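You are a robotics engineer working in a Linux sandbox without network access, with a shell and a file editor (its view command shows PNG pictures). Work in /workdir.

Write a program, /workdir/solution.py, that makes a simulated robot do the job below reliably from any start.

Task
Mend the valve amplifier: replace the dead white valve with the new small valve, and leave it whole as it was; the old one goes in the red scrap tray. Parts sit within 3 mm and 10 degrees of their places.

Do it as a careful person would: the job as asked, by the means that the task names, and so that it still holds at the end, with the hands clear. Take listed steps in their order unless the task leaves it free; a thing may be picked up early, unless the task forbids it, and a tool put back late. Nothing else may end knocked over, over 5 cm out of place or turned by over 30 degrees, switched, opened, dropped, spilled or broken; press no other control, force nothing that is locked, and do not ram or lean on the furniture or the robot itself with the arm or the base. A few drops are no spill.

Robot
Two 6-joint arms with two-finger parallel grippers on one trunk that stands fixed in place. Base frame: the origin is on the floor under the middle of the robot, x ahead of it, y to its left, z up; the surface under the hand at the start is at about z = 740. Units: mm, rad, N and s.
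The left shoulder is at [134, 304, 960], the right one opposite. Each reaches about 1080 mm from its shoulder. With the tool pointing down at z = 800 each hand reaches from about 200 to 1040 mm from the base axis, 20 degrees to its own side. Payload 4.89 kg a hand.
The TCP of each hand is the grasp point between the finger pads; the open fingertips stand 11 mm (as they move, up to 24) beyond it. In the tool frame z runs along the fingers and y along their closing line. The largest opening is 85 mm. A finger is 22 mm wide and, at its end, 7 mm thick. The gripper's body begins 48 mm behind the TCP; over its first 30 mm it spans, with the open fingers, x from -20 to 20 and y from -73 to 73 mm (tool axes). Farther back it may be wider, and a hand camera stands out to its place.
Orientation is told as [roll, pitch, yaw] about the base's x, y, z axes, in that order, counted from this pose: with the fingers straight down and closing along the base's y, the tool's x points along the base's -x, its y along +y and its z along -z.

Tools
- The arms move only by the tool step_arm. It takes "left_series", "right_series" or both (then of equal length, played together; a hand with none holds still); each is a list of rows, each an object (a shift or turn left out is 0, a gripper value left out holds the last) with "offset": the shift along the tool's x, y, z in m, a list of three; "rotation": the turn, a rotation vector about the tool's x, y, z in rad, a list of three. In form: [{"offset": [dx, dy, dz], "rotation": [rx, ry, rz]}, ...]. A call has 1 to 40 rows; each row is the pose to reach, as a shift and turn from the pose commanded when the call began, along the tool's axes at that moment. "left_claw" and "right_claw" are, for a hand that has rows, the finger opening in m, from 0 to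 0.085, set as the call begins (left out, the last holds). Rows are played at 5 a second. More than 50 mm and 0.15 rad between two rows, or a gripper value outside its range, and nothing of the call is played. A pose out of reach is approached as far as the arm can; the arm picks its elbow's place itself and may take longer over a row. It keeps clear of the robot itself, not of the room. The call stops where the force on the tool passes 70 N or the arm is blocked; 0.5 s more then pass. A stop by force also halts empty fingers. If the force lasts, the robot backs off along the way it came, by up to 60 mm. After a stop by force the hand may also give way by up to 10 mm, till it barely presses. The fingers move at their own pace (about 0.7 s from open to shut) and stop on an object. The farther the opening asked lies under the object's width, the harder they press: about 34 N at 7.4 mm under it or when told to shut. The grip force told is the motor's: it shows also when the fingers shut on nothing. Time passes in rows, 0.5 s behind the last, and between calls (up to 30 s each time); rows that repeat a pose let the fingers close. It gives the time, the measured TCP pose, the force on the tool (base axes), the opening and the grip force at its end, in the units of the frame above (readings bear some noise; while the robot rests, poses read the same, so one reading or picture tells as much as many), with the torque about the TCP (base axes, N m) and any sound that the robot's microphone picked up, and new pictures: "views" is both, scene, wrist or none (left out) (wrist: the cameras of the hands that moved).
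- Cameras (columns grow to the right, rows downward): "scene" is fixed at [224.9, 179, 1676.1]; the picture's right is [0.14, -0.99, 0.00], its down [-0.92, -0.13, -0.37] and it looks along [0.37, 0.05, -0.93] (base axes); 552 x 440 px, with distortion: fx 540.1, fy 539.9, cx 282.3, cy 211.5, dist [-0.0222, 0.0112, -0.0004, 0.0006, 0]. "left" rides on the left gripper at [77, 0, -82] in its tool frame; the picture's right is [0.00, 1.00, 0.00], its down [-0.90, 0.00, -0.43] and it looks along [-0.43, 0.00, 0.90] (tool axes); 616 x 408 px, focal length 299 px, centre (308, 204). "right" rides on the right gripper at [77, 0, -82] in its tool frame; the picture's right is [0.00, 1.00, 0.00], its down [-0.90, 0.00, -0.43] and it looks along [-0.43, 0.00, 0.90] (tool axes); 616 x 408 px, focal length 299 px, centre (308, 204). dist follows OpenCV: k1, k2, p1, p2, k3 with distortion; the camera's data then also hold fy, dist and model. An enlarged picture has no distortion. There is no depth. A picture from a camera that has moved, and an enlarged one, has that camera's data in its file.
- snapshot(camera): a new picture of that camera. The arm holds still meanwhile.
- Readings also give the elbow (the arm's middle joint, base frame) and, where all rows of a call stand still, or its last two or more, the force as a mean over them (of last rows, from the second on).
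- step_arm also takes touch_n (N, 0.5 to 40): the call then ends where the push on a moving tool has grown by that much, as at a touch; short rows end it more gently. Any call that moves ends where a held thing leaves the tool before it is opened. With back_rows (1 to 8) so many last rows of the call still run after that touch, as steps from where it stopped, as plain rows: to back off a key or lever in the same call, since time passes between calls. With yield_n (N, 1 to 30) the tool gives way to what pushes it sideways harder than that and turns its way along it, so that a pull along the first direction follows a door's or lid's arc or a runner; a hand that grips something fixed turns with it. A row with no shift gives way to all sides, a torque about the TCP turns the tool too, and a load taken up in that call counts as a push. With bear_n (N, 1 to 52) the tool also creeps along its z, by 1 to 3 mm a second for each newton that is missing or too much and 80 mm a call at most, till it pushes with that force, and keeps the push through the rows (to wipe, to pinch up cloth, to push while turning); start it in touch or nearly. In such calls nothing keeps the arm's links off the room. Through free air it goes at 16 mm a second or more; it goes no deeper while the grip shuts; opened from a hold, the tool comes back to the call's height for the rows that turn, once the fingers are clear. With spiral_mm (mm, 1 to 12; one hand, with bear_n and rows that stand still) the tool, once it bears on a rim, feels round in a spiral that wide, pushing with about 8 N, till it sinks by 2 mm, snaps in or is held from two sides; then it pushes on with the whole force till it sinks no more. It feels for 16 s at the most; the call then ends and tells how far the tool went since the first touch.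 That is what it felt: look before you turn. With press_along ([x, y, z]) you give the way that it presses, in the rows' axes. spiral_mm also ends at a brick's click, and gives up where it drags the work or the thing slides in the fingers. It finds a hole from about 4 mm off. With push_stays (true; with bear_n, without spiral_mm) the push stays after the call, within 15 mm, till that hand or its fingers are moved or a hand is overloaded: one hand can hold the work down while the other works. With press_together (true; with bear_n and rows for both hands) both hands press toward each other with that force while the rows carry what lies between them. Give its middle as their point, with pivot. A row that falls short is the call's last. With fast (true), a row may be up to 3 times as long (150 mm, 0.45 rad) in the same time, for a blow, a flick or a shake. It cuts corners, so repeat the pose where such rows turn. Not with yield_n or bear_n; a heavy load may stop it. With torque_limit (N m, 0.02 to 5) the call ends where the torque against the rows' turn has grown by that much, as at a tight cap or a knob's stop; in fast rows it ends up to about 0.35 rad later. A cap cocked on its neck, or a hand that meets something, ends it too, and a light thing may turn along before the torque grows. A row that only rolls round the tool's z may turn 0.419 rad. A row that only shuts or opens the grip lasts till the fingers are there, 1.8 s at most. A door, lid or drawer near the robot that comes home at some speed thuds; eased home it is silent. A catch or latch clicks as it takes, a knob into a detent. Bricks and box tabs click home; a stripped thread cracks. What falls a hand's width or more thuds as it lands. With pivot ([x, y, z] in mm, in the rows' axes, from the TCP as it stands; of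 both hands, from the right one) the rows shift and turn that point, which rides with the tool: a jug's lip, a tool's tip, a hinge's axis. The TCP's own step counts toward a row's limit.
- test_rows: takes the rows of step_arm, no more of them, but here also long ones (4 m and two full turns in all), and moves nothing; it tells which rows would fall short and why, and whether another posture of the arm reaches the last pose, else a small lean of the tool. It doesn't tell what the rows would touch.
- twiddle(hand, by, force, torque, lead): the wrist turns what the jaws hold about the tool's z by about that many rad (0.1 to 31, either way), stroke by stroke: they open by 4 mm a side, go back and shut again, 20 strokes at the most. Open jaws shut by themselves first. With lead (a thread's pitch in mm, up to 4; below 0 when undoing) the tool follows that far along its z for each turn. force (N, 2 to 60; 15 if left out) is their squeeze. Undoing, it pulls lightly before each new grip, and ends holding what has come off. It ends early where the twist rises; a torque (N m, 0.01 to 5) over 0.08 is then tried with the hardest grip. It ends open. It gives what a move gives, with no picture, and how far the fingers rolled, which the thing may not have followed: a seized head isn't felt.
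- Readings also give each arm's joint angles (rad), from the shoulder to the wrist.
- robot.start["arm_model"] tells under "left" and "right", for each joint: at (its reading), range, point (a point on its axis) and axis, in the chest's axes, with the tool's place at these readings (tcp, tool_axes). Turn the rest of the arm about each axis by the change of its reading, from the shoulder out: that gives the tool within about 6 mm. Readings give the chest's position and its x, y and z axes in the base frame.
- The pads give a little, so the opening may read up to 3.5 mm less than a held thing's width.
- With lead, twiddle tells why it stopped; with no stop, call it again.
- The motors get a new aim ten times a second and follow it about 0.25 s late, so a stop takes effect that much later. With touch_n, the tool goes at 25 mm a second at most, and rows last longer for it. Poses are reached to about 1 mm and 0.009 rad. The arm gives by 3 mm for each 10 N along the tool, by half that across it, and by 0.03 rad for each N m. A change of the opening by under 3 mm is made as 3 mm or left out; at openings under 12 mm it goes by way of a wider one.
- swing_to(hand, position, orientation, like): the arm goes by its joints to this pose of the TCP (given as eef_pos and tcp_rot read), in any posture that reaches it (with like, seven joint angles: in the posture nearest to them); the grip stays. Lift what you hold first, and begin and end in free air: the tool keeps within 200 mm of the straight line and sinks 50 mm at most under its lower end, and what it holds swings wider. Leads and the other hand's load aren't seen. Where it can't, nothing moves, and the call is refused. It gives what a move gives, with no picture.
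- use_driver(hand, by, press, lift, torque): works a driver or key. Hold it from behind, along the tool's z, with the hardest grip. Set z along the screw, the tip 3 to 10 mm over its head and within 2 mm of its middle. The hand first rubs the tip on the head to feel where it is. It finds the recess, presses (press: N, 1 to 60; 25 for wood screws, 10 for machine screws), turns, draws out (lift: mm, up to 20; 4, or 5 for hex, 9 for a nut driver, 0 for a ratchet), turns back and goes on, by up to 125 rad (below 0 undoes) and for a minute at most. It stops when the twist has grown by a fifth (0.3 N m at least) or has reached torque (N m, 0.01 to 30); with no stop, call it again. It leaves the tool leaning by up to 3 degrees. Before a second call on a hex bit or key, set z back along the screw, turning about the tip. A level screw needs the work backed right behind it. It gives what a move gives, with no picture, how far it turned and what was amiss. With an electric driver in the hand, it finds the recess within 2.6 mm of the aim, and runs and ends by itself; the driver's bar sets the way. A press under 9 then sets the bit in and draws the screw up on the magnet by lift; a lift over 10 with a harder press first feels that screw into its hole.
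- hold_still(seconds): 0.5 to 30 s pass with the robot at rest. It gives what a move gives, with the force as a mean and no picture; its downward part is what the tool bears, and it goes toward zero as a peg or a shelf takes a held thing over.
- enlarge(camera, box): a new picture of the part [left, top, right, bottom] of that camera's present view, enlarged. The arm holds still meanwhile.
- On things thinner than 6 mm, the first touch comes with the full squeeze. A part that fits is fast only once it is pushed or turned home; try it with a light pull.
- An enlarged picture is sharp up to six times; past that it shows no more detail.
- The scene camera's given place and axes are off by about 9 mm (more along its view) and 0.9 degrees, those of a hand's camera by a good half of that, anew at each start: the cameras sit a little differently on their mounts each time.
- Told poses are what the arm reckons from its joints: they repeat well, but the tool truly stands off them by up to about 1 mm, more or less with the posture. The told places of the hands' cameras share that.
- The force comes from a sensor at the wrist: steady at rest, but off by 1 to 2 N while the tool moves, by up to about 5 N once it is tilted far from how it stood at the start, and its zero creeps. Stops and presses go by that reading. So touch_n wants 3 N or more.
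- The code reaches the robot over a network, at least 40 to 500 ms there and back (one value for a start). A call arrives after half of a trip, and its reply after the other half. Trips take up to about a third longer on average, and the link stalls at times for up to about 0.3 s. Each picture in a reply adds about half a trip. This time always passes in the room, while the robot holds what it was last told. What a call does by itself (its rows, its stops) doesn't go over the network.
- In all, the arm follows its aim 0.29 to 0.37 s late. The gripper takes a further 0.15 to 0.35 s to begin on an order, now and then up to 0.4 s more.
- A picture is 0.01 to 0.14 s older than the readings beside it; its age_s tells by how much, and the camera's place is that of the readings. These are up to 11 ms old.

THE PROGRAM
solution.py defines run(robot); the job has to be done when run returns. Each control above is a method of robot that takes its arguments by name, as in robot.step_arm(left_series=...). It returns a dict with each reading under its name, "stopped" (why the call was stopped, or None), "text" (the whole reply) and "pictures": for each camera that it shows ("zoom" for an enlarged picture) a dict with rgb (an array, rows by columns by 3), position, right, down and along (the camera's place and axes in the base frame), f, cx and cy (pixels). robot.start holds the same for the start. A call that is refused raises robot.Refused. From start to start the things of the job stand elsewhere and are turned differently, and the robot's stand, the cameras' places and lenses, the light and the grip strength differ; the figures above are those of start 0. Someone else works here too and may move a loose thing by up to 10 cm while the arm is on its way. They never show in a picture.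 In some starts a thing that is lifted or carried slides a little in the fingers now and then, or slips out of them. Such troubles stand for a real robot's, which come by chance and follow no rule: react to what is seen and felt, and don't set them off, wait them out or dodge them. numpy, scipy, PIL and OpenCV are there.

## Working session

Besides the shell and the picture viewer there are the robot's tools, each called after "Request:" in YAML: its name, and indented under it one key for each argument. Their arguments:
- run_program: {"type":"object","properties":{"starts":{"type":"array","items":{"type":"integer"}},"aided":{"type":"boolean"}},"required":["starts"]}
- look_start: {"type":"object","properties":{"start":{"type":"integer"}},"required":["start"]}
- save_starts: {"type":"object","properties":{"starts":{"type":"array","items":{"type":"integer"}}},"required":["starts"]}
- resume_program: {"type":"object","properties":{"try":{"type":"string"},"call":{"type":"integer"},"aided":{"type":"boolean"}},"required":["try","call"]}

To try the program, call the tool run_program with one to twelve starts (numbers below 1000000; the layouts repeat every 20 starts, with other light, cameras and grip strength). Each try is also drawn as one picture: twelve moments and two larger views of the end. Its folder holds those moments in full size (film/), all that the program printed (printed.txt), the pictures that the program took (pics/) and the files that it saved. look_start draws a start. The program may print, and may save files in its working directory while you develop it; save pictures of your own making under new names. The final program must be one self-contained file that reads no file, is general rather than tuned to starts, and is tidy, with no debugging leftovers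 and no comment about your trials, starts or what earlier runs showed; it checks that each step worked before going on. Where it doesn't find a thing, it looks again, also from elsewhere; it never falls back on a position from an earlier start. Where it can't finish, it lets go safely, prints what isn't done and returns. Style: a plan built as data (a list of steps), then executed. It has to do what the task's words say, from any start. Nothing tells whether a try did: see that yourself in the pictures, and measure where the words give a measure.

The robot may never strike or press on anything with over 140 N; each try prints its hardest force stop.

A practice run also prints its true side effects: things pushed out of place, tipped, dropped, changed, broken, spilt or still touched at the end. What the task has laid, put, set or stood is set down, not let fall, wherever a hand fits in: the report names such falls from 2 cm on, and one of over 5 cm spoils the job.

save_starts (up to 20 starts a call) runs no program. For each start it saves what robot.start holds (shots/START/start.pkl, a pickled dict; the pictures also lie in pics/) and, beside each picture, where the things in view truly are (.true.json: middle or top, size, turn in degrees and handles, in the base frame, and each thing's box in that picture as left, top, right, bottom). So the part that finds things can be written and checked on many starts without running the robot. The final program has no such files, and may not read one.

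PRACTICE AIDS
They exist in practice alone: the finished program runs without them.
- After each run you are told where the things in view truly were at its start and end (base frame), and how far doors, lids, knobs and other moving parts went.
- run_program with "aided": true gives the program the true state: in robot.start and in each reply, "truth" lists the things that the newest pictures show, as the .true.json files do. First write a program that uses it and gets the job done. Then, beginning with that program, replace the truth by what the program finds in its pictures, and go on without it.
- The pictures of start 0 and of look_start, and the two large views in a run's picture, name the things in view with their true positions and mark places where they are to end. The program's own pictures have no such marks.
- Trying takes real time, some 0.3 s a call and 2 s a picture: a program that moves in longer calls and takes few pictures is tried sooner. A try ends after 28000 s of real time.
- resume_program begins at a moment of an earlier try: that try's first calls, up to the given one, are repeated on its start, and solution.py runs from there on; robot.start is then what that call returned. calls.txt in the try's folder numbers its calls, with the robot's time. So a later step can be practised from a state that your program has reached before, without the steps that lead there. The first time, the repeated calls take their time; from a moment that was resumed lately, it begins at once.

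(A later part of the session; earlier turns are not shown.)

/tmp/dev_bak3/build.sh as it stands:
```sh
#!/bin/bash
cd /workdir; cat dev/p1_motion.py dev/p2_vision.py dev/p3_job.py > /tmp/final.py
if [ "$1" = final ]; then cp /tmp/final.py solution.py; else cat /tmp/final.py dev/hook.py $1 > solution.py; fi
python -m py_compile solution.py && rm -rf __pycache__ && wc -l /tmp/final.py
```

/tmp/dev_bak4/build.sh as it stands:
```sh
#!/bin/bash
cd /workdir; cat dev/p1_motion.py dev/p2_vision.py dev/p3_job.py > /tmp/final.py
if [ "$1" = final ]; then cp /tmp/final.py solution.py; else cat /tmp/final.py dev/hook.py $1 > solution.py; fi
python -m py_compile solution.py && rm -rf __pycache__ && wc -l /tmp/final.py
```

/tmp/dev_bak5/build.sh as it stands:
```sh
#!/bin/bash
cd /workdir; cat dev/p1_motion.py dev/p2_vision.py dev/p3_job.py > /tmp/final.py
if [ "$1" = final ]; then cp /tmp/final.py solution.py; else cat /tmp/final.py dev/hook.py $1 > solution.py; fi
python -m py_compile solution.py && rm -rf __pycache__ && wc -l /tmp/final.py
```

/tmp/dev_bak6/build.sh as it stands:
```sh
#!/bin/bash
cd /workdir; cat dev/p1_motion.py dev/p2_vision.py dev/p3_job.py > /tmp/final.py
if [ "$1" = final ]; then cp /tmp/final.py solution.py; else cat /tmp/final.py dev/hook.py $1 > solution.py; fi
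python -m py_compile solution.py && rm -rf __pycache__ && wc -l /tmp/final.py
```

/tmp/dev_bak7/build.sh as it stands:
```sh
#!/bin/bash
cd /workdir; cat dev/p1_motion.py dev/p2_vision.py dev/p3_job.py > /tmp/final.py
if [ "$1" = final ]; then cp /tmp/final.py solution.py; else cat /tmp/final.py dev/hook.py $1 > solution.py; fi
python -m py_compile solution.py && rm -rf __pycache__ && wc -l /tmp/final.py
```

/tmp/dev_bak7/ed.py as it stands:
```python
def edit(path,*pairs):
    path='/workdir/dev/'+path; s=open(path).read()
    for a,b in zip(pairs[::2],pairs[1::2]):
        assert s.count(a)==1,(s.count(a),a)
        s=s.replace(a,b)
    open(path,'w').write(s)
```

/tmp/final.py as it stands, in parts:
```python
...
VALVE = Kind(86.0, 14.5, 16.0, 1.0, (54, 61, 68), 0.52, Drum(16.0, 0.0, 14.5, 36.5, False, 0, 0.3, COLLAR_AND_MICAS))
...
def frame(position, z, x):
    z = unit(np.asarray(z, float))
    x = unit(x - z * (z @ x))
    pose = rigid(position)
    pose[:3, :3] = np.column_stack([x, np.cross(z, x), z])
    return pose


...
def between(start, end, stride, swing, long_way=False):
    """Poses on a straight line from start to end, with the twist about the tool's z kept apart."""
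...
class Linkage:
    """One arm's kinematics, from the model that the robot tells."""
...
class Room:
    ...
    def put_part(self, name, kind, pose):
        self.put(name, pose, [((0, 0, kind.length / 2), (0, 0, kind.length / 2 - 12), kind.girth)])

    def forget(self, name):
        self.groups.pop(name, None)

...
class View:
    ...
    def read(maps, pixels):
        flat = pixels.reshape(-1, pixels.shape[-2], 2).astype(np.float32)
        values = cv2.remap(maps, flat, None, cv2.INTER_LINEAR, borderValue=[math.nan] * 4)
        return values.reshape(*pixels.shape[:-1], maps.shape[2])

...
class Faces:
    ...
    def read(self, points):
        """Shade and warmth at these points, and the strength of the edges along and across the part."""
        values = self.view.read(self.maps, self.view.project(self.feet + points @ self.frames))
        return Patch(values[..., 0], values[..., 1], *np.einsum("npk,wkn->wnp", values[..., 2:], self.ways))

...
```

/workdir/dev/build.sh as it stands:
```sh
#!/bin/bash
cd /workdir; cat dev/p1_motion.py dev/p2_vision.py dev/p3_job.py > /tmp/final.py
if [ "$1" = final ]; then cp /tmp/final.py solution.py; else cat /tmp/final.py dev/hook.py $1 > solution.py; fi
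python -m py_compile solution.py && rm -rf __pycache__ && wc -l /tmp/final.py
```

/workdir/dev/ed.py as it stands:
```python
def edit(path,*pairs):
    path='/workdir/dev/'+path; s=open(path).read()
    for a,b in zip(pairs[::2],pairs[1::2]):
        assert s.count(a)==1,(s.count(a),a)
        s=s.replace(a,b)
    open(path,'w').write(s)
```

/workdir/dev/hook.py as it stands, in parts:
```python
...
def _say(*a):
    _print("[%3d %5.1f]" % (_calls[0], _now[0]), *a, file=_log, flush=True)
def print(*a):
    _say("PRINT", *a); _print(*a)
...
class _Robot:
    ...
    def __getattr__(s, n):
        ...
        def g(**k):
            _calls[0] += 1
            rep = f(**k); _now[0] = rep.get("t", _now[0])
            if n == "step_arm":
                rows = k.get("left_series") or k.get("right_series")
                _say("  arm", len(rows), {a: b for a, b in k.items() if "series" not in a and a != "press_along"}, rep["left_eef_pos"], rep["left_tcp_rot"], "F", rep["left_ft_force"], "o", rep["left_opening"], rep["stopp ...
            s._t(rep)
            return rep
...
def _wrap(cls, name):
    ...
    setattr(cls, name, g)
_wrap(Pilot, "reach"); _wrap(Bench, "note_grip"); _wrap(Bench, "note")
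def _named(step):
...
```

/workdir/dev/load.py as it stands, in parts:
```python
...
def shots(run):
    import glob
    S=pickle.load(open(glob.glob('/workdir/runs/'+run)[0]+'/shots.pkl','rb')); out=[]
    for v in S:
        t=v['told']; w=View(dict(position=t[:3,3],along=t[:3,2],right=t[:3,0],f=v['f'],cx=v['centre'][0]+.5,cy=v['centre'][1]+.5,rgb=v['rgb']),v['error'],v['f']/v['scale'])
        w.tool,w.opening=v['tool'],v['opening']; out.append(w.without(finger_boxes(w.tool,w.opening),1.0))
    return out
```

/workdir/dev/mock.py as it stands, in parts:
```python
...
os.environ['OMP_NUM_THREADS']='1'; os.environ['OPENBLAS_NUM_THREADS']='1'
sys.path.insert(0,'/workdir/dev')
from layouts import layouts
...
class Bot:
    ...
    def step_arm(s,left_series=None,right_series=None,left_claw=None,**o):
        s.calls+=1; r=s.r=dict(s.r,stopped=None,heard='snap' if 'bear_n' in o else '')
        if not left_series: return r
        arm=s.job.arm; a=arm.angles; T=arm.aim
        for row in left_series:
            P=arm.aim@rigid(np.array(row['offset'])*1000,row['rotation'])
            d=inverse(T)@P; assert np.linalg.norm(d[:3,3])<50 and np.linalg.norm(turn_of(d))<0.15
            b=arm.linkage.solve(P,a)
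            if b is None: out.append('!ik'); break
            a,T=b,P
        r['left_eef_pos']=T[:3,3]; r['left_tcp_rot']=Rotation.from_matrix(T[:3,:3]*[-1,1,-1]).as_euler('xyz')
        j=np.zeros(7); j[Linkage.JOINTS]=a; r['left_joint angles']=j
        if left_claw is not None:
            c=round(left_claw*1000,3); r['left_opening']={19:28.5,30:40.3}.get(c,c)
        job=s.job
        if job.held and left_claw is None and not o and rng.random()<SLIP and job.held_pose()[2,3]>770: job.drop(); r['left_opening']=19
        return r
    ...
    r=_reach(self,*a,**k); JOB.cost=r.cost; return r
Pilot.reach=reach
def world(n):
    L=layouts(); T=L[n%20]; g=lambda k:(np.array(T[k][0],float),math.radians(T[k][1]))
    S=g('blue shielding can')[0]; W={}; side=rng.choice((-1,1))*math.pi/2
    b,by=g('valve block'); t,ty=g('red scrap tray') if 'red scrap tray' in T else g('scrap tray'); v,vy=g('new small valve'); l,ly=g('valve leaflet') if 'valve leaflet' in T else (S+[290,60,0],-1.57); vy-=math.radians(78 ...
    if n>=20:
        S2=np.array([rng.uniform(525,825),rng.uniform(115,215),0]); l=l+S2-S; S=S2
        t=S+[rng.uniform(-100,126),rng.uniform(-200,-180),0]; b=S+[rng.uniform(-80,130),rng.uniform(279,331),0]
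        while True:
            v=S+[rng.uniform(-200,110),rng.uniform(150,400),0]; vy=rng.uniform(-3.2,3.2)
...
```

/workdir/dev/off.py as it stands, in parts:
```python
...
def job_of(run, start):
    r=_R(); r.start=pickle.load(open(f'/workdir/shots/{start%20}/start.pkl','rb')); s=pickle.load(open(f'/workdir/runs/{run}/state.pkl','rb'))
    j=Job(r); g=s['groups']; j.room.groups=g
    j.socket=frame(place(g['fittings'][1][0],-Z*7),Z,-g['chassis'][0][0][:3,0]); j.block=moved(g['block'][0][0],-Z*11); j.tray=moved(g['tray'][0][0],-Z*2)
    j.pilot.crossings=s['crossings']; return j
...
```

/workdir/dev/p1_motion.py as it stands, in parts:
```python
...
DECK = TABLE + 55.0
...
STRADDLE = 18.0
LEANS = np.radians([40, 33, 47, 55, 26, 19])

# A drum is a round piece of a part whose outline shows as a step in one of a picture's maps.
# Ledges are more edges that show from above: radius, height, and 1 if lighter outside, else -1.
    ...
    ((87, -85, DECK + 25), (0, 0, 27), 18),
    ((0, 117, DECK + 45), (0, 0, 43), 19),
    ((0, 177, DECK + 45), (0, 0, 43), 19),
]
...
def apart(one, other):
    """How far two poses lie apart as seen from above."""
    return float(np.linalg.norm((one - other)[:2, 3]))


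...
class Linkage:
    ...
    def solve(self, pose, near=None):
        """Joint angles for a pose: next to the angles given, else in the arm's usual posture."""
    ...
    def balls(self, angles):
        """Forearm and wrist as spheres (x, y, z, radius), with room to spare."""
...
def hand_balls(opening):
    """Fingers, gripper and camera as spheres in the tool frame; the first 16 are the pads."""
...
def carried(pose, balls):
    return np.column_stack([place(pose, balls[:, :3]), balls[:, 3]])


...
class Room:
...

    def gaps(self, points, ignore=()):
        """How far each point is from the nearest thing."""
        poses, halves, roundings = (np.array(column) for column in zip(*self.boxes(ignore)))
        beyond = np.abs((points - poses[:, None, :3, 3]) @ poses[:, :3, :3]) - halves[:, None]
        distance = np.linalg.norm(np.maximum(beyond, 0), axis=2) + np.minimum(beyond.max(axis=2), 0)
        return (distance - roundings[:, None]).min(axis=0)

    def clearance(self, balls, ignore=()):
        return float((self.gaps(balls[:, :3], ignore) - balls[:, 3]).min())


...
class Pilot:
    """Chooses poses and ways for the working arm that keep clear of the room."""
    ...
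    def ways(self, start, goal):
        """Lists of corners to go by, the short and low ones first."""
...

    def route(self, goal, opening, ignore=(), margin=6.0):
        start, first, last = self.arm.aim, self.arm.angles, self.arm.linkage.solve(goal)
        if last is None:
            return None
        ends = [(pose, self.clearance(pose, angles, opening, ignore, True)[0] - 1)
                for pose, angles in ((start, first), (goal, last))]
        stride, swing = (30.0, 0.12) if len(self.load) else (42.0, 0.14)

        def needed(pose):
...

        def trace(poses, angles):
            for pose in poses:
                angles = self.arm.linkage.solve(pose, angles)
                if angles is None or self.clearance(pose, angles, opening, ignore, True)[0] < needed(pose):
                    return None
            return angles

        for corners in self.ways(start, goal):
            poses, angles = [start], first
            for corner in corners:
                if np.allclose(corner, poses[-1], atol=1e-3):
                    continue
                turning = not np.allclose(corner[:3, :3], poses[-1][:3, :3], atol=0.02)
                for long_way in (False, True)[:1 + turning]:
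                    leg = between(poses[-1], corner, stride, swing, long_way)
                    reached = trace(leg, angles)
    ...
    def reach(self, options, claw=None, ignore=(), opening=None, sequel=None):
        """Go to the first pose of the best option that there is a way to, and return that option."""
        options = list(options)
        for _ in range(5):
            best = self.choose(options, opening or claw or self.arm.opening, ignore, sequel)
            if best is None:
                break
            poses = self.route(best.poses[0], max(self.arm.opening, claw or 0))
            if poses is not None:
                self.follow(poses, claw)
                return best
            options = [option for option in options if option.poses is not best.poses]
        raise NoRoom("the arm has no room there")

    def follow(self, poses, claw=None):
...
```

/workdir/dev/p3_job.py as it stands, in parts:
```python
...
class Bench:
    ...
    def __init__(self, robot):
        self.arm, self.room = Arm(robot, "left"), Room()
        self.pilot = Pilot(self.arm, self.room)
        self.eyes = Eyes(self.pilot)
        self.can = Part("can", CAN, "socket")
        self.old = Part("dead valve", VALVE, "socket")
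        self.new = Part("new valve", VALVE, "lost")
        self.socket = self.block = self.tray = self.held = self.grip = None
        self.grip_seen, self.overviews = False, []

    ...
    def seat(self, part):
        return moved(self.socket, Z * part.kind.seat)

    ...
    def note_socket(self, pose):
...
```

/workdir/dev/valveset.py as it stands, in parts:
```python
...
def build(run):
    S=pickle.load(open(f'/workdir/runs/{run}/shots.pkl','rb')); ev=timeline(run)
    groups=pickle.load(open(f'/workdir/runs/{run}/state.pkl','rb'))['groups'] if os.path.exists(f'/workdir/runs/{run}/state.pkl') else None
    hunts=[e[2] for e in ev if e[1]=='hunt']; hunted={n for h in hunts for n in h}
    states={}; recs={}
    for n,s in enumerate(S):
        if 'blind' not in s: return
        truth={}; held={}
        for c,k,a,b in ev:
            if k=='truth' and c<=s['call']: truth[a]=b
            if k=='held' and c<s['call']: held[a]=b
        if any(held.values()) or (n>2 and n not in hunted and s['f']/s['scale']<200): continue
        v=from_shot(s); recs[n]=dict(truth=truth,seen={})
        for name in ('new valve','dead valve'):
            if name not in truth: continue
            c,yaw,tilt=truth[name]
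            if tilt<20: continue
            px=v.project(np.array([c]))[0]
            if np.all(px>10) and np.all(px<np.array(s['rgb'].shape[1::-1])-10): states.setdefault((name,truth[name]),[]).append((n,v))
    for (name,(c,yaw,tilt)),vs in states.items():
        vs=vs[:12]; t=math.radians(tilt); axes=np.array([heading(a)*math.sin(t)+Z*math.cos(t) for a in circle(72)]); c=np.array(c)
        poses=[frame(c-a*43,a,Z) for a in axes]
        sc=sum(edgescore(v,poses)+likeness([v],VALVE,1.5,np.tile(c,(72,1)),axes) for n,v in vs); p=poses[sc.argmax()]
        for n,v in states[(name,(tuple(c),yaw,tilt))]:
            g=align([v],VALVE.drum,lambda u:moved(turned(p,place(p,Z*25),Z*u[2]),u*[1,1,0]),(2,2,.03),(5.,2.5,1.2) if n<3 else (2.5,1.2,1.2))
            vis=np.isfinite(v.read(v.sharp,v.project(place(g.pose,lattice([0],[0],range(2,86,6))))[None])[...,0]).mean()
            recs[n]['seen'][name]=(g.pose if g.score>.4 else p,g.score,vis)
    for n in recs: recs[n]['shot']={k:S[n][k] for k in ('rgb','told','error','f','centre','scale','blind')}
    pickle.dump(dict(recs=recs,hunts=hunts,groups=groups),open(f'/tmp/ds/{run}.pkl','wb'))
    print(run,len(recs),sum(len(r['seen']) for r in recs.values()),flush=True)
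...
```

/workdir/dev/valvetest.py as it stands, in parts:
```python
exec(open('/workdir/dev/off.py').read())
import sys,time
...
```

```bash
cd /workdir; cat > /tmp/e1.py <<'E'
import sys; sys.path.insert(0,'/workdir/dev')
from ed import edit
s=open('/workdir/dev/p1_motion.py').read()
a=s.index("    def route(self, goal, opening"); b=s.index("        for corners in self.ways(start, goal):")
new='''    def route(self, goal, claw, berth, pace):
        """Poses that lead to goal with the hand this wide a berth off each thing, or None."""
        start, first, last = self.arm.aim, self.arm.angles, self.arm.linkage.solve(goal)
        if last is None:
            return None
        openings = self.arm.opening, claw or self.arm.opening  # the fingers grow longer as they shut
        hands = [np.vstack([hand_balls(opening), self.load]) for opening in openings]
        stride, swing = pace * np.array((30.0, 0.12) if len(self.load) else (42.0, 0.14))

        def gaps(pose, angles):
            whole = self.clearance(pose, angles, max(openings), loaded=True)[0]
            return np.hstack([whole, *(self.room.berths(carried(pose, hand)) for hand in hands)])

        ends = [(start, gaps(start, first) - 1), (goal, gaps(goal, last) - 1)]
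        margins = np.r_[6.0, np.full(len(ends[0][1]) - 1, berth)]

        def needed(pose):
            """The margins, but less near an end that is itself tight."""
            near = [(gap, apart(pose, end), np.linalg.norm((pose - end)[:3, 3])) for end, gap in ends]
            return np.min([margins] + [np.minimum(gap + 0.1 * aside, np.maximum(gap, max(0.1 * way - 12, 0)))
                                       for gap, aside, way in near], axis=0)

        def trace(poses, angles):
            for pose in poses:
                angles = self.arm.linkage.solve(pose, angles)
                if angles is None or np.any(gaps(pose, angles) < needed(pose)):
                    return None
            return angles

'''
open('/workdir/dev/p1_motion.py','w').write(s[:a]+new+s[b:])
edit('p1_motion.py',
'''            poses = self.route(best.poses[0], max(self.arm.opening, claw or 0))
            if poses is not None:
                self.follow(poses, claw)
                return best
''','''            for berth, pace in BERTHS:
                poses = self.route(best.poses[0], claw, berth, pace)
                if poses is not None:
                    self.follow(poses, claw)
                    return best
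''',
'''    def gaps(self, points, ignore=()):
        """How far each point is from the nearest thing."""
        poses,''','''    def distances(self, points, ignore=()):
        """How far each box (row) is from each point (column)."""
        poses,''',
'''        return (distance - roundings[:, None]).min(axis=0)

    def clearance(self, balls, ignore=()):
        return float((self.gaps(balls[:, :3], ignore) - balls[:, 3]).min())
''','''        return distance - roundings[:, None]

    def gaps(self, points, ignore=()):
        """How far each point is from the nearest box."""
        return self.distances(points, ignore).min(axis=0)

    def berths(self, balls, ignore=()):
        """How far each box is from the nearest ball."""
        return (self.distances(balls[:, :3], ignore) - balls[:, 3]).min(axis=1)

    def clearance(self, balls, ignore=()):
        return float(self.berths(balls, ignore).min())
''',
'''LEANS = np.radians([40, 33, 47, 55, 26, 19])
''','''LEANS = np.radians([40, 33, 47, 55, 26, 19])
BERTHS = ((18.0, 1.0), (10.0, 0.65), (2.0, 0.4))  # the nearer the hand must pass, the slower it goes
''',
'''((0, 117, DECK + 45), (0, 0, 43), 19)''','''((0, 117, DECK + 47), (0, 0, 47), 19)''',
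'''((0, 177, DECK + 45), (0, 0, 43), 19)''','''((0, 177, DECK + 47), (0, 0, 47), 19)''',
)
edit('hook.py','''_wrap(Pilot, "reach");''','''_route = Pilot.route
def _route2(self, goal, claw, berth, pace):
    r = _route(self, goal, claw, berth, pace)
    if r is not None and berth < 15: _say(" TIGHT", berth, len(r))
    return r
Pilot.route = _route2
_wrap(Pilot, "reach");''')
edit('mock.py','''Pilot.reach=reach
''','''Pilot.reach=reach
_route=Pilot.route
def route(self,goal,claw,berth,pace):
    r=_route(self,goal,claw,berth,pace)
    if r is not None and berth<15: JOB.log.append('T%d@%s'%(berth,sys._getframe(3).f_code.co_name))
    if r is not None and len(self.load) and os.environ.get('H'): JOB.log.append('h%d'%max(p[2,3] for p in r))
    return r
Pilot.route=route
''')
E
python /tmp/e1.py; awk 'length>120' dev/p*.py; V=1 H=1 W=260 dev/mk 0-9 10-19
```

```text
0 ok S[575. 215.] v[-14. 289.] -124 b[130. 307.] calls 99 cpu 9 c90/0 h963 d33/2 h882 n0/0 h820 n33/0 h844 n90/0 h888 c90/0 h968 []
1 ok S[825. 115.] v[-53. 356.] 35 b[ 10. 277.] calls 102 cpu 12 c90/0 h963 d40/1 h884 n-36/0 h822 n33/0 h844 n90/0 h888 h886 c90/0 h968 []
2 ok S[725. 215.] v[157. 343.] 24 b[-99. 290.] calls 102 cpu 8 c90/0 h963 d40/1 h884 n-36/0 h847 n33/0 h844 n90/0 h887 c90/0 h968 []
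3 ok S[625. 215.] v[ 96. 398.] -38 b[  8. 282.] calls 90 cpu 6 c90/0 h963 d40/1 h884 n33/0 h871 n90/0 h888 h886 c90/0 h968 []
4 ok S[675. 115.] v[-180.  199.] -196 b[108. 329.] calls 104 cpu 12 c90/0 h963 d40/1 h884 n0/0 h820 n47/0 h937 n74/2 h888 c90/0 h968 []
5 ok S[675. 115.] v[ 96. 399.] -16 b[ 82. 282.] calls 99 cpu 12 c90/0 h963 d40/1 h884 n32/2 h826 n40/0 h846 n90/0 h888 c90/0 h968 []
6 ok S[625. 215.] v[126. 330.] -255 b[-15. 288.] calls 104 cpu 10 c90/0 h963 d40/1 h884 n-12/0 h846 n40/0 h846 n90/0 h888 h886 c90/0 h968 []
7 ok S[675. 165.] v[ 35. 397.] -23 b[-57. 297.] calls 85 cpu 7 c90/0 h963 d40/1 h884 n40/1 h874 n90/0 h888 c90/0 h968 []
8 ok S[825. 115.] v[-97. 339.] -154 b[ 34. 279.] calls 93 cpu 11 c90/0 h963 d40/1 h884 n47/1 h847 n86/0 h888 h886 c90/0 h968 []
9 ok S[575. 165.] v[ 98. 280.] -132 b[-57. 288.] calls 99 cpu 10 c90/0 h963 d40/1 h884 n0/1 h848 n33/0 h844 n90/0 h888 c90/0 h968 []
10 ok S[825. 115.] v[-146.  294.] -10 b[ 87. 311.] calls 91 cpu 10 c90/0 h963 d40/1 h884 n40/0 h846 n82/1 h888 h885 c90/0 h968 []
11 ok S[725. 115.] v[-149.  258.] 33 b[-40. 279.] calls 100 cpu 9 c90/0 h963 d40/1 h884 n0/0 h820 n40/0 h846 n90/0 h888 c90/0 h968 []
12 ok S[625. 165.] v[-126.  170.] 101 b[ 38. 302.] calls 92 cpu 8 c90/0 h963 d40/1 h909 n33/3 h853 n86/0 h888 c90/0 h968 []
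13 ok S[625. 165.] v[104. 331.] -81 b[ 14. 279.] calls 101 cpu 10 c90/0 h963 d40/2 h884 n12/0 h846 n40/0 h846 n90/0 h888 c90/0 h968 []
14 ok S[725. 115.] v[197. 345.] -87 b[  5. 331.] calls 91 cpu 10 c90/0 h963 d40/1 h884 n33/1 h846 n78/1 h888 h886 c90/0 h968 []
15 ok S[625. 115.] v[-91. 340.] 55 b[-60. 292.] calls 99 cpu 9 c90/0 h963 d40/1 h884 n-24/2 h822 n33/0 h844 n86/0 h888 c90/0 h968 []
16 ok S[625. 115.] v[  4. 390.] -82 b[ 47. 283.] calls 85 cpu 8 c90/0 h963 d40/1 h884 n33/1 h851 n90/0 h888 c90/0 h968 []
17 ok S[725. 115.] v[-53. 342.] -176 b[101. 302.] calls 86 cpu 8 c90/0 h963 d40/1 h884 n33/1 h846 n86/1 h888 c90/0 h968 []
18 ok S[525. 115.] v[-59. 280.] 70 b[ 50. 280.] calls 101 cpu 13 c90/0 h963 d33/2 h907 n0/0 h820 n47/0 h847 n90/0 h888 h884 c90/0 h968 []
19 ok S[725. 115.] v[-128.  151.] 91 b[ 31. 319.] calls 106 cpu 13 c90/0 h963 d40/1 h884 n0/0 h820 n40/0 h846 n82/1 h888 h883 c90/0 h968 []
```

```bash
cd /workdir; cat > /tmp/t30.py <<'E'
exec(open('/workdir/dev/off.py').read())
for run,call,claw,nocan in (('033_start236',28,57,0),('031_start228',28,57,0),('027_start216',28,57,0),('035_start262',125,85,1),('028_start218',53,48,1)):
    st=int(run.split('start')[1])
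    S=pickle.load(open(f'/workdir/runs/{run}/shots.pkl','rb'))
    j=job_of(run,st)
    s=[s for s in S if s['call']<call][-1]; e=[s for s in S if s['call']>call][0]
    tool=s['tool']; goal=e['tool']
    if st==218: goal=frame((468,115.4,887.4),(.84,0,-.54),np.array([.54,0,.84])); j.room.put_part('dead valve',VALVE,j.seat(j.old))
    j.room.forget('new valve')
    if nocan: j.room.forget('can')
    j.note_socket(j.socket)
    if nocan: j.room.forget('can')
    j.arm.aim=tool; a=j.arm.linkage.solve(tool)
    r=dict(j.arm.reading); q=np.array(r['left_joint angles']); q[Linkage.JOINTS]=a; r['left_joint angles']=q; r['left_opening']=85; j.arm.reading=r
    for b,p in BERTHS:
        poses=j.pilot.route(goal,claw,b,p)
        if poses: break
    prev=tool; cs=[]
    for p in poses:
        for pp in between(prev,p,5,0.02):
            cs.append([min(j.room.clearance(carried(pp,hand_balls(o)),[k for k in j.room.groups if k not in ('fittings','dead valve','can')]) for o in (85,claw))])
        prev=p
    print(run,b,len(poses),'least gap %.1f'%np.min(cs),'top %.0f'%max(p[2,3] for p in poses))
E
python /tmp/t30.py; W=260 dev/mk 20-44 45-69 0.12
```

```text
033_start236 18.0 16 least gap 17.1 top 943
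031_start228 18.0 13 least gap 14.1 top 918
027_start216 18.0 16 least gap 17.6 top 943
035_start262 18.0 17 least gap 21.7 top 895
028_start218 18.0 33 least gap 30.0 top 942
20 ok S[603. 179.] v[-72. 398.] -145 b[ 40. 288.] calls 114 cpu 9 c90/0 d33/2 n40/1 DROP [-79.6 394.9 -39. ] n40/0 n90/0 c90/0 DROP [ 12.6 -39.6  46. ] c90/0 ['the new valve has slipped out of the fingers', 'the can has slipped out of the fingers']
21 ok S[650. 157.] v[-63. 389.] 15 b[128. 304.] calls 224 cpu 51 c90/0 DROP [-150.7   32.1  -34.5] c40/1 d40/1 DROP [-24.9 -48.   16. ] d26/3 n-12/1 n40/1 DROP [ 52.6 353.4 -39. ] n-24/1 n40/1 DROP [145.5 255.  -39. ] n0/2 n40/1 DROP [-183.8  234.7  -39. ] n0/
22 ok S[598. 176.] v[-185.  394.] -118 b[ 75. 325.] calls 105 cpu 10 c90/0 d40/1 DROP [-20.   48.3  16. ] d40/3 n33/0 n82/1 c90/0 ['the dead valve has slipped out of the fingers']
23 ok S[793. 123.] v[-140.  261.] -102 b[ 31. 286.] calls 297 cpu 47 c90/0 DROP [-37.2 -23.3  46. ] c90/0 d40/1 DROP [ -53. -213.  -39.] d0/4 DROP [-183.4  172.7  -39. ] d19/2 DROP [-40.7 -85.6  16. ] d33/2 n40/0 DROP [-78.4 245.5 -39. ] n0/0 n40/0 DROP [ 81.1
24 ok S[777. 133.] v[ 68. 397.] -141 b[ 61. 284.] calls 130 cpu 19 c90/0 d40/1 DROP [  3.8 -57.6  16. ] d40/3 DROP [-22.3 -93.1  16. ] d40/2 DROP [ 120.9 -192.5  -39. ] n47/0 n90/0 c90/0 DROP [-1.3 43.7 46. ] c90/1 ['the dead valve has slipped out of the finge
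25 ok S[756. 199.] v[ 99. 386.] -68 b[-16. 304.] calls 116 cpu 10 c90/0 d40/1 n40/0 DROP [ 38.3 285.1 -39. ] n-12/4 n40/0 n90/0 c90/0 ['the new valve has slipped out of the fingers']
26 ok S[723. 158.] v[ 26. 306.] -120 b[120. 304.] calls 212 cpu 59 c90/0 d40/1 n12/0 n40/1 DROP [188.9 329.3 -39. ] n36/3 DROP [-123.4  206.9  -39. ] n0/0 n40/1 DROP [ 39.2 291.1 -39. ] n0/0 n40/1 n82/1 DROP [ 13.8 -55.1  16. ] n0/1 n40/1 n82/1 c90/0 ['the new
27 ok S[735. 211.] v[-85. 354.] -116 b[ 93. 296.] calls 166 cpu 17 c90/0 DROP [  7.6 -48.7  46. ] c90/0 DROP [ 50.1 -55.5  46. ] c90/0 d40/1 DROP [-25.8  43.9  16. ] d19/3 DROP [-108.7 -120.4  -39. ] d19/3 n40/0 DROP [ 45.  249.7 -39. ] DRAG [-160.     0.1] n3
28 ok S[748. 170.] v[-135.  186.] -124 b[ 54. 319.] calls 173 cpu 21 c90/0 DROP [-206.2   75.7   -9. ] d40/1 n0/0 n40/0 n82/1 c90/0 DROP [-31.5  21.7  20.5] c-12/3 c33/0 DROP [-222.5   42.1   -9. ] c90/0 DROP [ 2.  36.8 46. ] c90/0 DROP [-40.5 110.6  46. ] c90
30 ok S[708. 177.] v[-158.  170.] -181 b[-70. 299.] calls 160 cpu 16 c90/0 DROP [-46.2  32.8  46. ] c90/0 d40/1 DROP [-6.9 37.9 16. ] d40/3 n40/0 DROP [-22.3 243.1 -39. ] DRAG [-158.8  -19.2] n33/0 DROP [ 11.1 300.2 -39. ] n33/2 n90/0 c90/0 ['the can has slipp
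31 ok S[666. 191.] v[-190.  165.] -99 b[120. 307.] calls 109 cpu 11 c90/0 DROP [-142.   -17.2  -34.5] c33/0 d40/1 n33/1 n86/0 c90/0 ['the can has slipped out of the fingers']
32 ok S[803. 129.] v[ 14. 398.] -11 b[-75. 281.] calls 131 cpu 16 c90/0 d40/1 n32/3 DROP [-197.8  172.3  -39. ] n33/0 DROP [-208.6  186.6  -39. ] n0/0 n40/0 n90/0 c90/0 ['the new valve has slipped out of the fingers']
33 ok S[715. 197.] v[-142.  313.] 43 b[107. 326.] calls 199 cpu 18 c90/0 d40/1 n-12/0 n40/0 n82/1 DROP [144.4 391.9 -39. ] n-24/3 n40/0 n78/2 c90/0 DROP [12.9 39.  46. ] c90/1 DROP [-20.8  53.7  46. ] c90/0 DROP [-38.3  42.8  46. ] c90/0 DROP [-40.9  29.5  46.
34 ok S[701. 199.] v[-173.  165.] -90 b[ -3. 328.] calls 145 cpu 16 c90/0 d40/2 n0/0 n40/0 n82/1 DROP [ 12.6 -64.1  16. ] n0/1 n40/0 n82/1 c90/0 ['the new valve has slipped out of the fingers']
35 ok S[750. 190.] v[ 32. 339.] 157 b[123. 308.] calls 114 cpu 18 c90/0 d40/1 DROP [ 110.9 -185.4  -39. ] n-24/1 n40/0 n82/1 c90/0 DROP [-42.2  40.9  46. ] c90/0 ['the dead valve has slipped out of the fingers', 'the can has slipped out of the fingers']
37 ok S[806. 182.] v[ 48. 376.] -165 b[-73. 330.] calls 144 cpu 12 c90/0 d40/1 n40/2 DROP [-126.1  300.9  -39. ] n40/1 n78/1 DROP [-30.6  17.4  16. ] n0/2 n40/0 n78/1 c90/0 ['the new valve has slipped out of the fingers', 'the new valve has slipped out of the 
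38 ok S[654. 187.] v[-147.  236.] -85 b[ -1. 311.] calls 115 cpu 11 c90/0 d40/1 n40/0 DROP [-173.5  262.5  -39. ] n0/0 DROP [-161.7  272.9  -39. ] n33/0 n86/0 c90/0 ['the new valve has slipped out of the fingers']
39 ok S[603. 118.] v[ 10. 328.] 168 b[-79. 321.] calls 162 cpu 19 c90/0 DROP [-180.6   88.3  -34.5] c40/0 DROP [-216.3  104.9   -9. ] d40/1 n0/1 n33/0 n78/2 DROP [-106.4  243.1  -39. ] n0/0 n33/1 n78/1 c90/0 ['the can has slipped out of the fingers', 'the new 
40 ok S[699. 167.] v[-182.  200.] 76 b[ 54. 290.] calls 274 cpu 30 c90/0 DROP [-25.2  42.1  46. ] c90/0 d47/1 n0/0 DROP [-175.   185.2  -39. ] n33/0 DROP [-103.6  175.6  -39. ] n-36/0 n40/0 DROP [-162.4  203.8  -39. ] n0/0 DROP [-215.3  188.6  -39. ] n33/0 n90
41 ok S[625. 214.] v[-114.  363.] 97 b[108. 294.] calls 134 cpu 21 c90/0 DROP [-173.6   10.5   -9. ] d33/2 DROP [ 38.6 -42.7  16. ] d-12/1 d33/1 DROP [  92.8 -200.4  -39. ] n-12/0 n33/0 n90/0 c90/0 ['the can has slipped out of the fingers', 'the dead valve has
42 ok S[533. 143.] v[-173.  255.] -172 b[ 62. 325.] calls 172 cpu 38 c90/0 DROP [ -4.7 -36.9  20.5] c-12/4 c33/0 DROP [-146.6  159.6  -34.5] c26/0 d40/1 n0/0 n40/0 n82/1 DROP [ 23.7 -48.8  16. ] n33/3 n78/1 c90/0 ['the can has slipped out of the fingers', 'the
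43 ok S[611. 191.] v[ 75. 388.] -39 b[ 67. 284.] calls 149 cpu 16 c90/0 DROP [ 45.7 -13.2  46. ] c90/1 DROP [ 58.8 -39.9  46. ] c90/0 DROP [117.7 -31.1  46. ] c90/1 DROP [-161.9   62.4  -34.5] c19/2 d33/2 DROP [108.1 -56.7  16. ] d26/4 n40/0 n90/0 c90/0 ['the 
44 ok S[681. 185.] v[-89. 235.] -80 b[-19. 291.] calls 269 cpu 27 c90/0 d40/1 n0/1 n40/0 DROP [-79.4 236.8 -39. ] n0/1 DROP [-149.1  136.7  -39. ] n0/0 DROP [-142.2  227.   -39. ] n33/0 n90/0 DROP [ 36.7 323.3 -39. ] n-12/1 DROP [-146.6  214.5  -39. ] n33/2 n9
45 FAIL S[650. 141.] v[ 50. 389.] 130 b[ 22. 285.] calls 344 cpu 41 c90/0 DROP [-8.6 63.3 46. ] c90/1 d40/1 DROP [  9.8 -45.5  16. ] d0/2 DROP [-39.1 -16.3  16. ] d40/2 DROP [ -39. -183.  -39.] n-36/0 DROP [-207.9  152.4  -39. ] n33/5 n90/0 DROP [ 39.8 -50.6  
46 ok S[645. 174.] v[-101.  356.] 126 b[ 28. 309.] calls 131 cpu 21 c90/0 d40/1 DROP [-33.3  37.4  16. ] d-12/2 d40/1 n-24/0 n40/0 n86/1 c90/0 ['the dead valve has slipped out of the fingers']
47 ok S[544. 170.] v[-200.  386.] 107 b[  1. 311.] calls 147 cpu 30 c90/0 DROP [ 9.7 48.6 46. ] c90/1 d40/1 DROP [  28.9 -194.   -39. ] n-12/0 n40/0 n90/0 c90/0 DROP [-34.1 -32.9  20.5] c40/3 DROP [-111.5  -43.7  -34.5] c40/0 c90/0 ['the can has slipped out of
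48 ok S[565. 186.] v[-149.  392.] 137 b[-40. 319.] calls 180 cpu 15 c90/0 d40/1 DROP [ -18.3 -179.   -39. ] n-12/0 n40/0 DROP [-34.4 271.3 -39. ] n40/5 DROP [-110.1  250.2  -39. ] n0/0 n40/0 n86/0 DROP [-100.5  334.7  -39. ] n40/1 n86/0 c90/0 ['the dead valve 
49 ok S[628. 208.] v[-186.  287.] -103 b[ 90. 314.] calls 221 cpu 22 c90/0 DROP [-152.    31.7  -34.5] c40/0 d40/1 n40/0 DROP [-187.2  326.9  -39. ] n40/0 n86/0 c90/0 DROP [-36.4 -72.9  20.5] c19/2 c90/0 DROP [-14.2  41.8  46. ] c90/0 DROP [-36.8  20.9  46. ] 
50 ok S[782. 151.] v[ 68. 397.] 144 b[ 81. 296.] calls 155 cpu 27 c90/0 DROP [  9.  -40.3  20.5] c-12/3 c40/0 DROP [-154.9   73.9  -34.5] c40/0 d40/1 n-12/4 n40/0 n86/1 c90/0 DROP [-145.7   57.1   -9. ] c90/0 ['the can has slipped out of the fingers', 'the can
51 ok S[777. 170.] v[ 16. 281.] -58 b[ 95. 292.] calls 147 cpu 23 c90/0 DROP [-121.8   69.5   -9. ] d40/1 n-12/1 n40/0 DROP [134.8 370.5 -39. ] n0/2 n40/0 n90/0 c90/0 DROP [-21.2 -43.3  46. ] c90/0 ['the can has slipped out of the fingers', 'the new valve has 
52 ok S[541. 188.] v[-151.  399.] -32 b[  5. 327.] calls 146 cpu 15 c90/0 DROP [-153.4   47.9  -34.5] c40/1 d40/1 DROP [-29.4 -54.5  16. ] d40/3 n40/0 n82/0 c90/0 DROP [ 3.2 45.6 46. ] c90/1 DROP [ 44.1 -37.9  46. ] c90/1 ['the can has slipped out of the finge
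53 ok S[662. 186.] v[-43. 312.] -67 b[ 74. 317.] calls 119 cpu 11 c90/0 DROP [  9.6 -66.4  20.5] c19/2 d40/2 n0/0 n40/0 n86/1 c90/0 ['the can has slipped out of the fingers']
54 FAIL S[657. 145.] v[ 27. 369.] 175 b[-34. 296.] calls 248 cpu 24 c90/0 d40/1 DROP [ 22.5 -17.6  16. ] ['the dead valve has slipped out of the fingers', 'the dead valve is not to be seen', 'Not done: lay the dead valve in the red ']
55 ok S[821. 135.] v[-173.  379.] 155 b[-63. 289.] calls 194 cpu 35 c90/0 d40/1 DROP [  35.1 -222.9  -39. ] d33/4 DROP [ 115.3 -196.8  -39. ] n-12/1 DROP [-184.9  155.7  -39. ] n40/0 n90/0 DROP [-83.   14.4 -39. ] DRAG [-62.4 -78.2] n0/0 n40/0 n90/0 c90/0 DROP
56 FAIL S[667. 167.] v[-135.  382.] 21 b[  8. 291.] calls 312 cpu 29 c90/0 DROP [ 49.4 -14.   46. ] c90/1 d40/1 DROP [  61.2 -186.5  -39. ] n-24/0 n40/0 n90/0 DROP [ 20.  -93.8  16. ] n40/1 DROP [-55.2 292.3 -39. ] n0/1 n40/0 n90/0 DROP [25.8 -4.7 16. ] ['the 
57 ok S[635. 176.] v[-65. 358.] -45 b[ 20. 330.] calls 154 cpu 19 c90/0 d40/1 DROP [ 29.3 -26.9  16. ] d0/2 d40/1 n33/1 n82/1 c90/0 DROP [-31.8  90.3  20.5] c10/4 DROP [-2.5 60.6 46. ] c90/2 DROP [ -0.6 -42.8  46. ] c90/0 ['the dead valve has slipped out of th
58 ok S[587. 179.] v[-111.  369.] 171 b[ 14. 297.] calls 95 cpu 9 c90/0 DROP [-183.7   47.2   -9. ] d33/2 DROP [ 105.9 -213.2  -39. ] n33/2 n90/0 c90/0 ['the can has slipped out of the fingers', 'the dead valve has slipped out of the fingers']
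59 ok S[550. 180.] v[ -7. 382.] -6 b[-17. 280.] calls 143 cpu 21 c90/0 d40/1 n0/0 DROP [-125.2  191.8  -39. ] n0/0 DROP [-201.   197.6  -39. ] n33/2 DROP [-107.4  270.2  -39. ] n0/0 n40/0 n90/0 c90/0 ['the new valve has slipped out of the fingers']
60 ok S[610. 130.] v[-187.  380.] -150 b[106. 330.] calls 116 cpu 10 c90/0 DROP [-41.3 -49.3  46. ] c90/0 d33/2 DROP [ -59.3 -183.9  -39. ] n12/0 DROP [-108.   188.7  -39. ] n33/1 n78/1 c90/0 ['the can has slipped out of the fingers', 'the dead valve has slipp
61 ok S[580. 137.] v[-192.  352.] -136 b[ 89. 280.] calls 189 cpu 35 c90/0 d33/2 n0/0 n33/1 n90/0 DROP [-24.9 -34.1  16. ] n0/2 n33/1 n90/0 DROP [ 84.7 331.5 -39. ] n8/5 DROP [-163.8  189.8  -39. ] n0/0 DROP [-178.   179.6  -39. ] n33/1 n90/0 c90/0 ['the new v
62 FAIL S[545. 196.] v[-142.  152.] -88 b[ 61. 288.] calls 240 cpu 16 c90/0 DROP [-41.8  49.1  46. ] c90/0 d40/2 DROP [ 16.4 -23.7  16. ] ['the can has slipped out of the fingers', 'the dead valve has slipped out of the fingers', 'the dead valve is not to be s
63 ok S[658. 208.] v[-105.  337.] -161 b[  1. 283.] calls 199 cpu 23 c90/0 d47/1 DROP [ 21.4 -60.7  16. ] d33/3 DROP [ 24.  -67.8  16. ] d0/1 DROP [-163.7  141.2  -39. ] d33/1 n33/0 DROP [-57.3 350.7 -39. ] n-24/0 DROP [-167.8  167.1  -39. ] n40/0 n90/0 DROP [
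64 ok S[562. 176.] v[ 83. 308.] 97 b[-37. 293.] calls 211 cpu 32 c90/0 DROP [-167.3   55.   -34.5] c26/1 d40/1 DROP [  61.  -255.4  -39. ] d0/3 DROP [-150.8  142.9  -39. ] d33/1 DROP [  2.9 -90.9  16. ] d40/3 DROP [  33.9 -179.5  -39. ] n-12/0 n40/0 n90/0 DROP
65 ok S[612. 166.] v[-53. 324.] -89 b[ 13. 327.] calls 125 cpu 12 c90/0 d40/1 n33/3 n82/1 DROP [-44.    2.2  16. ] n-12/2 n40/0 n78/1 c90/0 ['the new valve has slipped out of the fingers']
66 ok S[619. 207.] v[-170.  366.] 126 b[125. 320.] calls 140 cpu 16 c90/0 d40/1 n-12/0 DROP [-182.6  377.2  -39. ] n12/0 n40/0 n78/1 c90/0 DROP [ 23.3 -47.7  46. ] c90/0 DROP [ -5.6 -64.1  46. ] c90/0 ['the new valve has slipped out of the fingers', 'the can h
68 ok S[807. 190.] v[-118.  365.] -63 b[ 42. 301.] calls 114 cpu 13 c90/0 d40/1 DROP [-19.3 -61.1  16. ] d40/3 n33/0 n90/0 c90/0 DROP [  5.  -45.8  46. ] c90/0 ['the dead valve has slipped out of the fingers', 'the can has slipped out of the fingers']
69 ok S[554. 132.] v[-24. 358.] -66 b[112. 320.] calls 179 cpu 21 c90/0 d40/1 n12/0 n40/0 DROP [102.6 383.5 -39. ] n-36/2 n40/0 DROP [-128.4  246.1  -39. ] n0/0 n40/0 n82/2 c90/0 DROP [ 12.4 -46.1  46. ] c90/0 ['the new valve has slipped out of the fingers', '
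```

```bash
cd /workdir; grep -h FAIL /tmp/a.txt /tmp/b.txt | cut -c1-1100; grep -o "T[0-9]*@[a-z_]*" /tmp/a.txt /tmp/b.txt -h | sort | uniq -c; dev/build.sh
```

```text
45 FAIL S[650. 141.] v[ 50. 389.] 130 b[ 22. 285.] calls 344 cpu 41 c90/0 DROP [-8.6 63.3 46. ] c90/1 d40/1 DROP [  9.8 -45.5  16. ] d0/2 DROP [-39.1 -16.3  16. ] d40/2 DROP [ -39. -183.  -39.] n-36/0 DROP [-207.9  152.4  -39. ] n33/5 n90/0 DROP [ 39.8 -50.6  16. ] n0/2 n40/0 DROP [-168.1  149.5  -39. ] n33/2 n90/0 DROP [-22.1 -10.4  16. ] ['the can has slipped out of the fingers', 'the dead valve has slipped out of the fingers', 'the new valve has slipped out of the fingers', 'the new valve has slipped out of the fingers', 'the new valve is not to be seen', 'Not done: push the new valve home; put t']
54 FAIL S[657. 145.] v[ 27. 369.] 175 b[-34. 296.] calls 248 cpu 24 c90/0 d40/1 DROP [ 22.5 -17.6  16. ] ['the dead valve has slipped out of the fingers', 'the dead valve is not to be seen', 'Not done: lay the dead valve in the red ']
56 FAIL S[667. 167.] v[-135.  382.] 21 b[  8. 291.] calls 312 cpu 29 c90/0 DROP [ 49.4 -14.   46. ] c90/1 d40/1 DROP [  61.2 -186.5  -39. ] n-24/0 n40/0 n90/0 DROP [ 20.  -93.8  16. ] n40/1 DROP [-55.2 292.3 -39. ] n0/1 n40/0 n90/0 DROP [25.8 -4.7 16. ] ['the can has slipped out of the fingers', 'the dead valve has slipped out of the fingers', 'the new valve has slipped out of the fingers', 'the new valve is not to be seen', 'Not done: push the new valve home; put t']
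62 FAIL S[545. 196.] v[-142.  152.] -88 b[ 61. 288.] calls 240 cpu 16 c90/0 DROP [-41.8  49.1  46. ] c90/0 d40/2 DROP [ 16.4 -23.7  16. ] ['the can has slipped out of the fingers', 'the dead valve has slipped out of the fingers', 'the dead valve is not to be seen', 'Not done: lay the dead valve in the red ']
1854 /tmp/final.py
```

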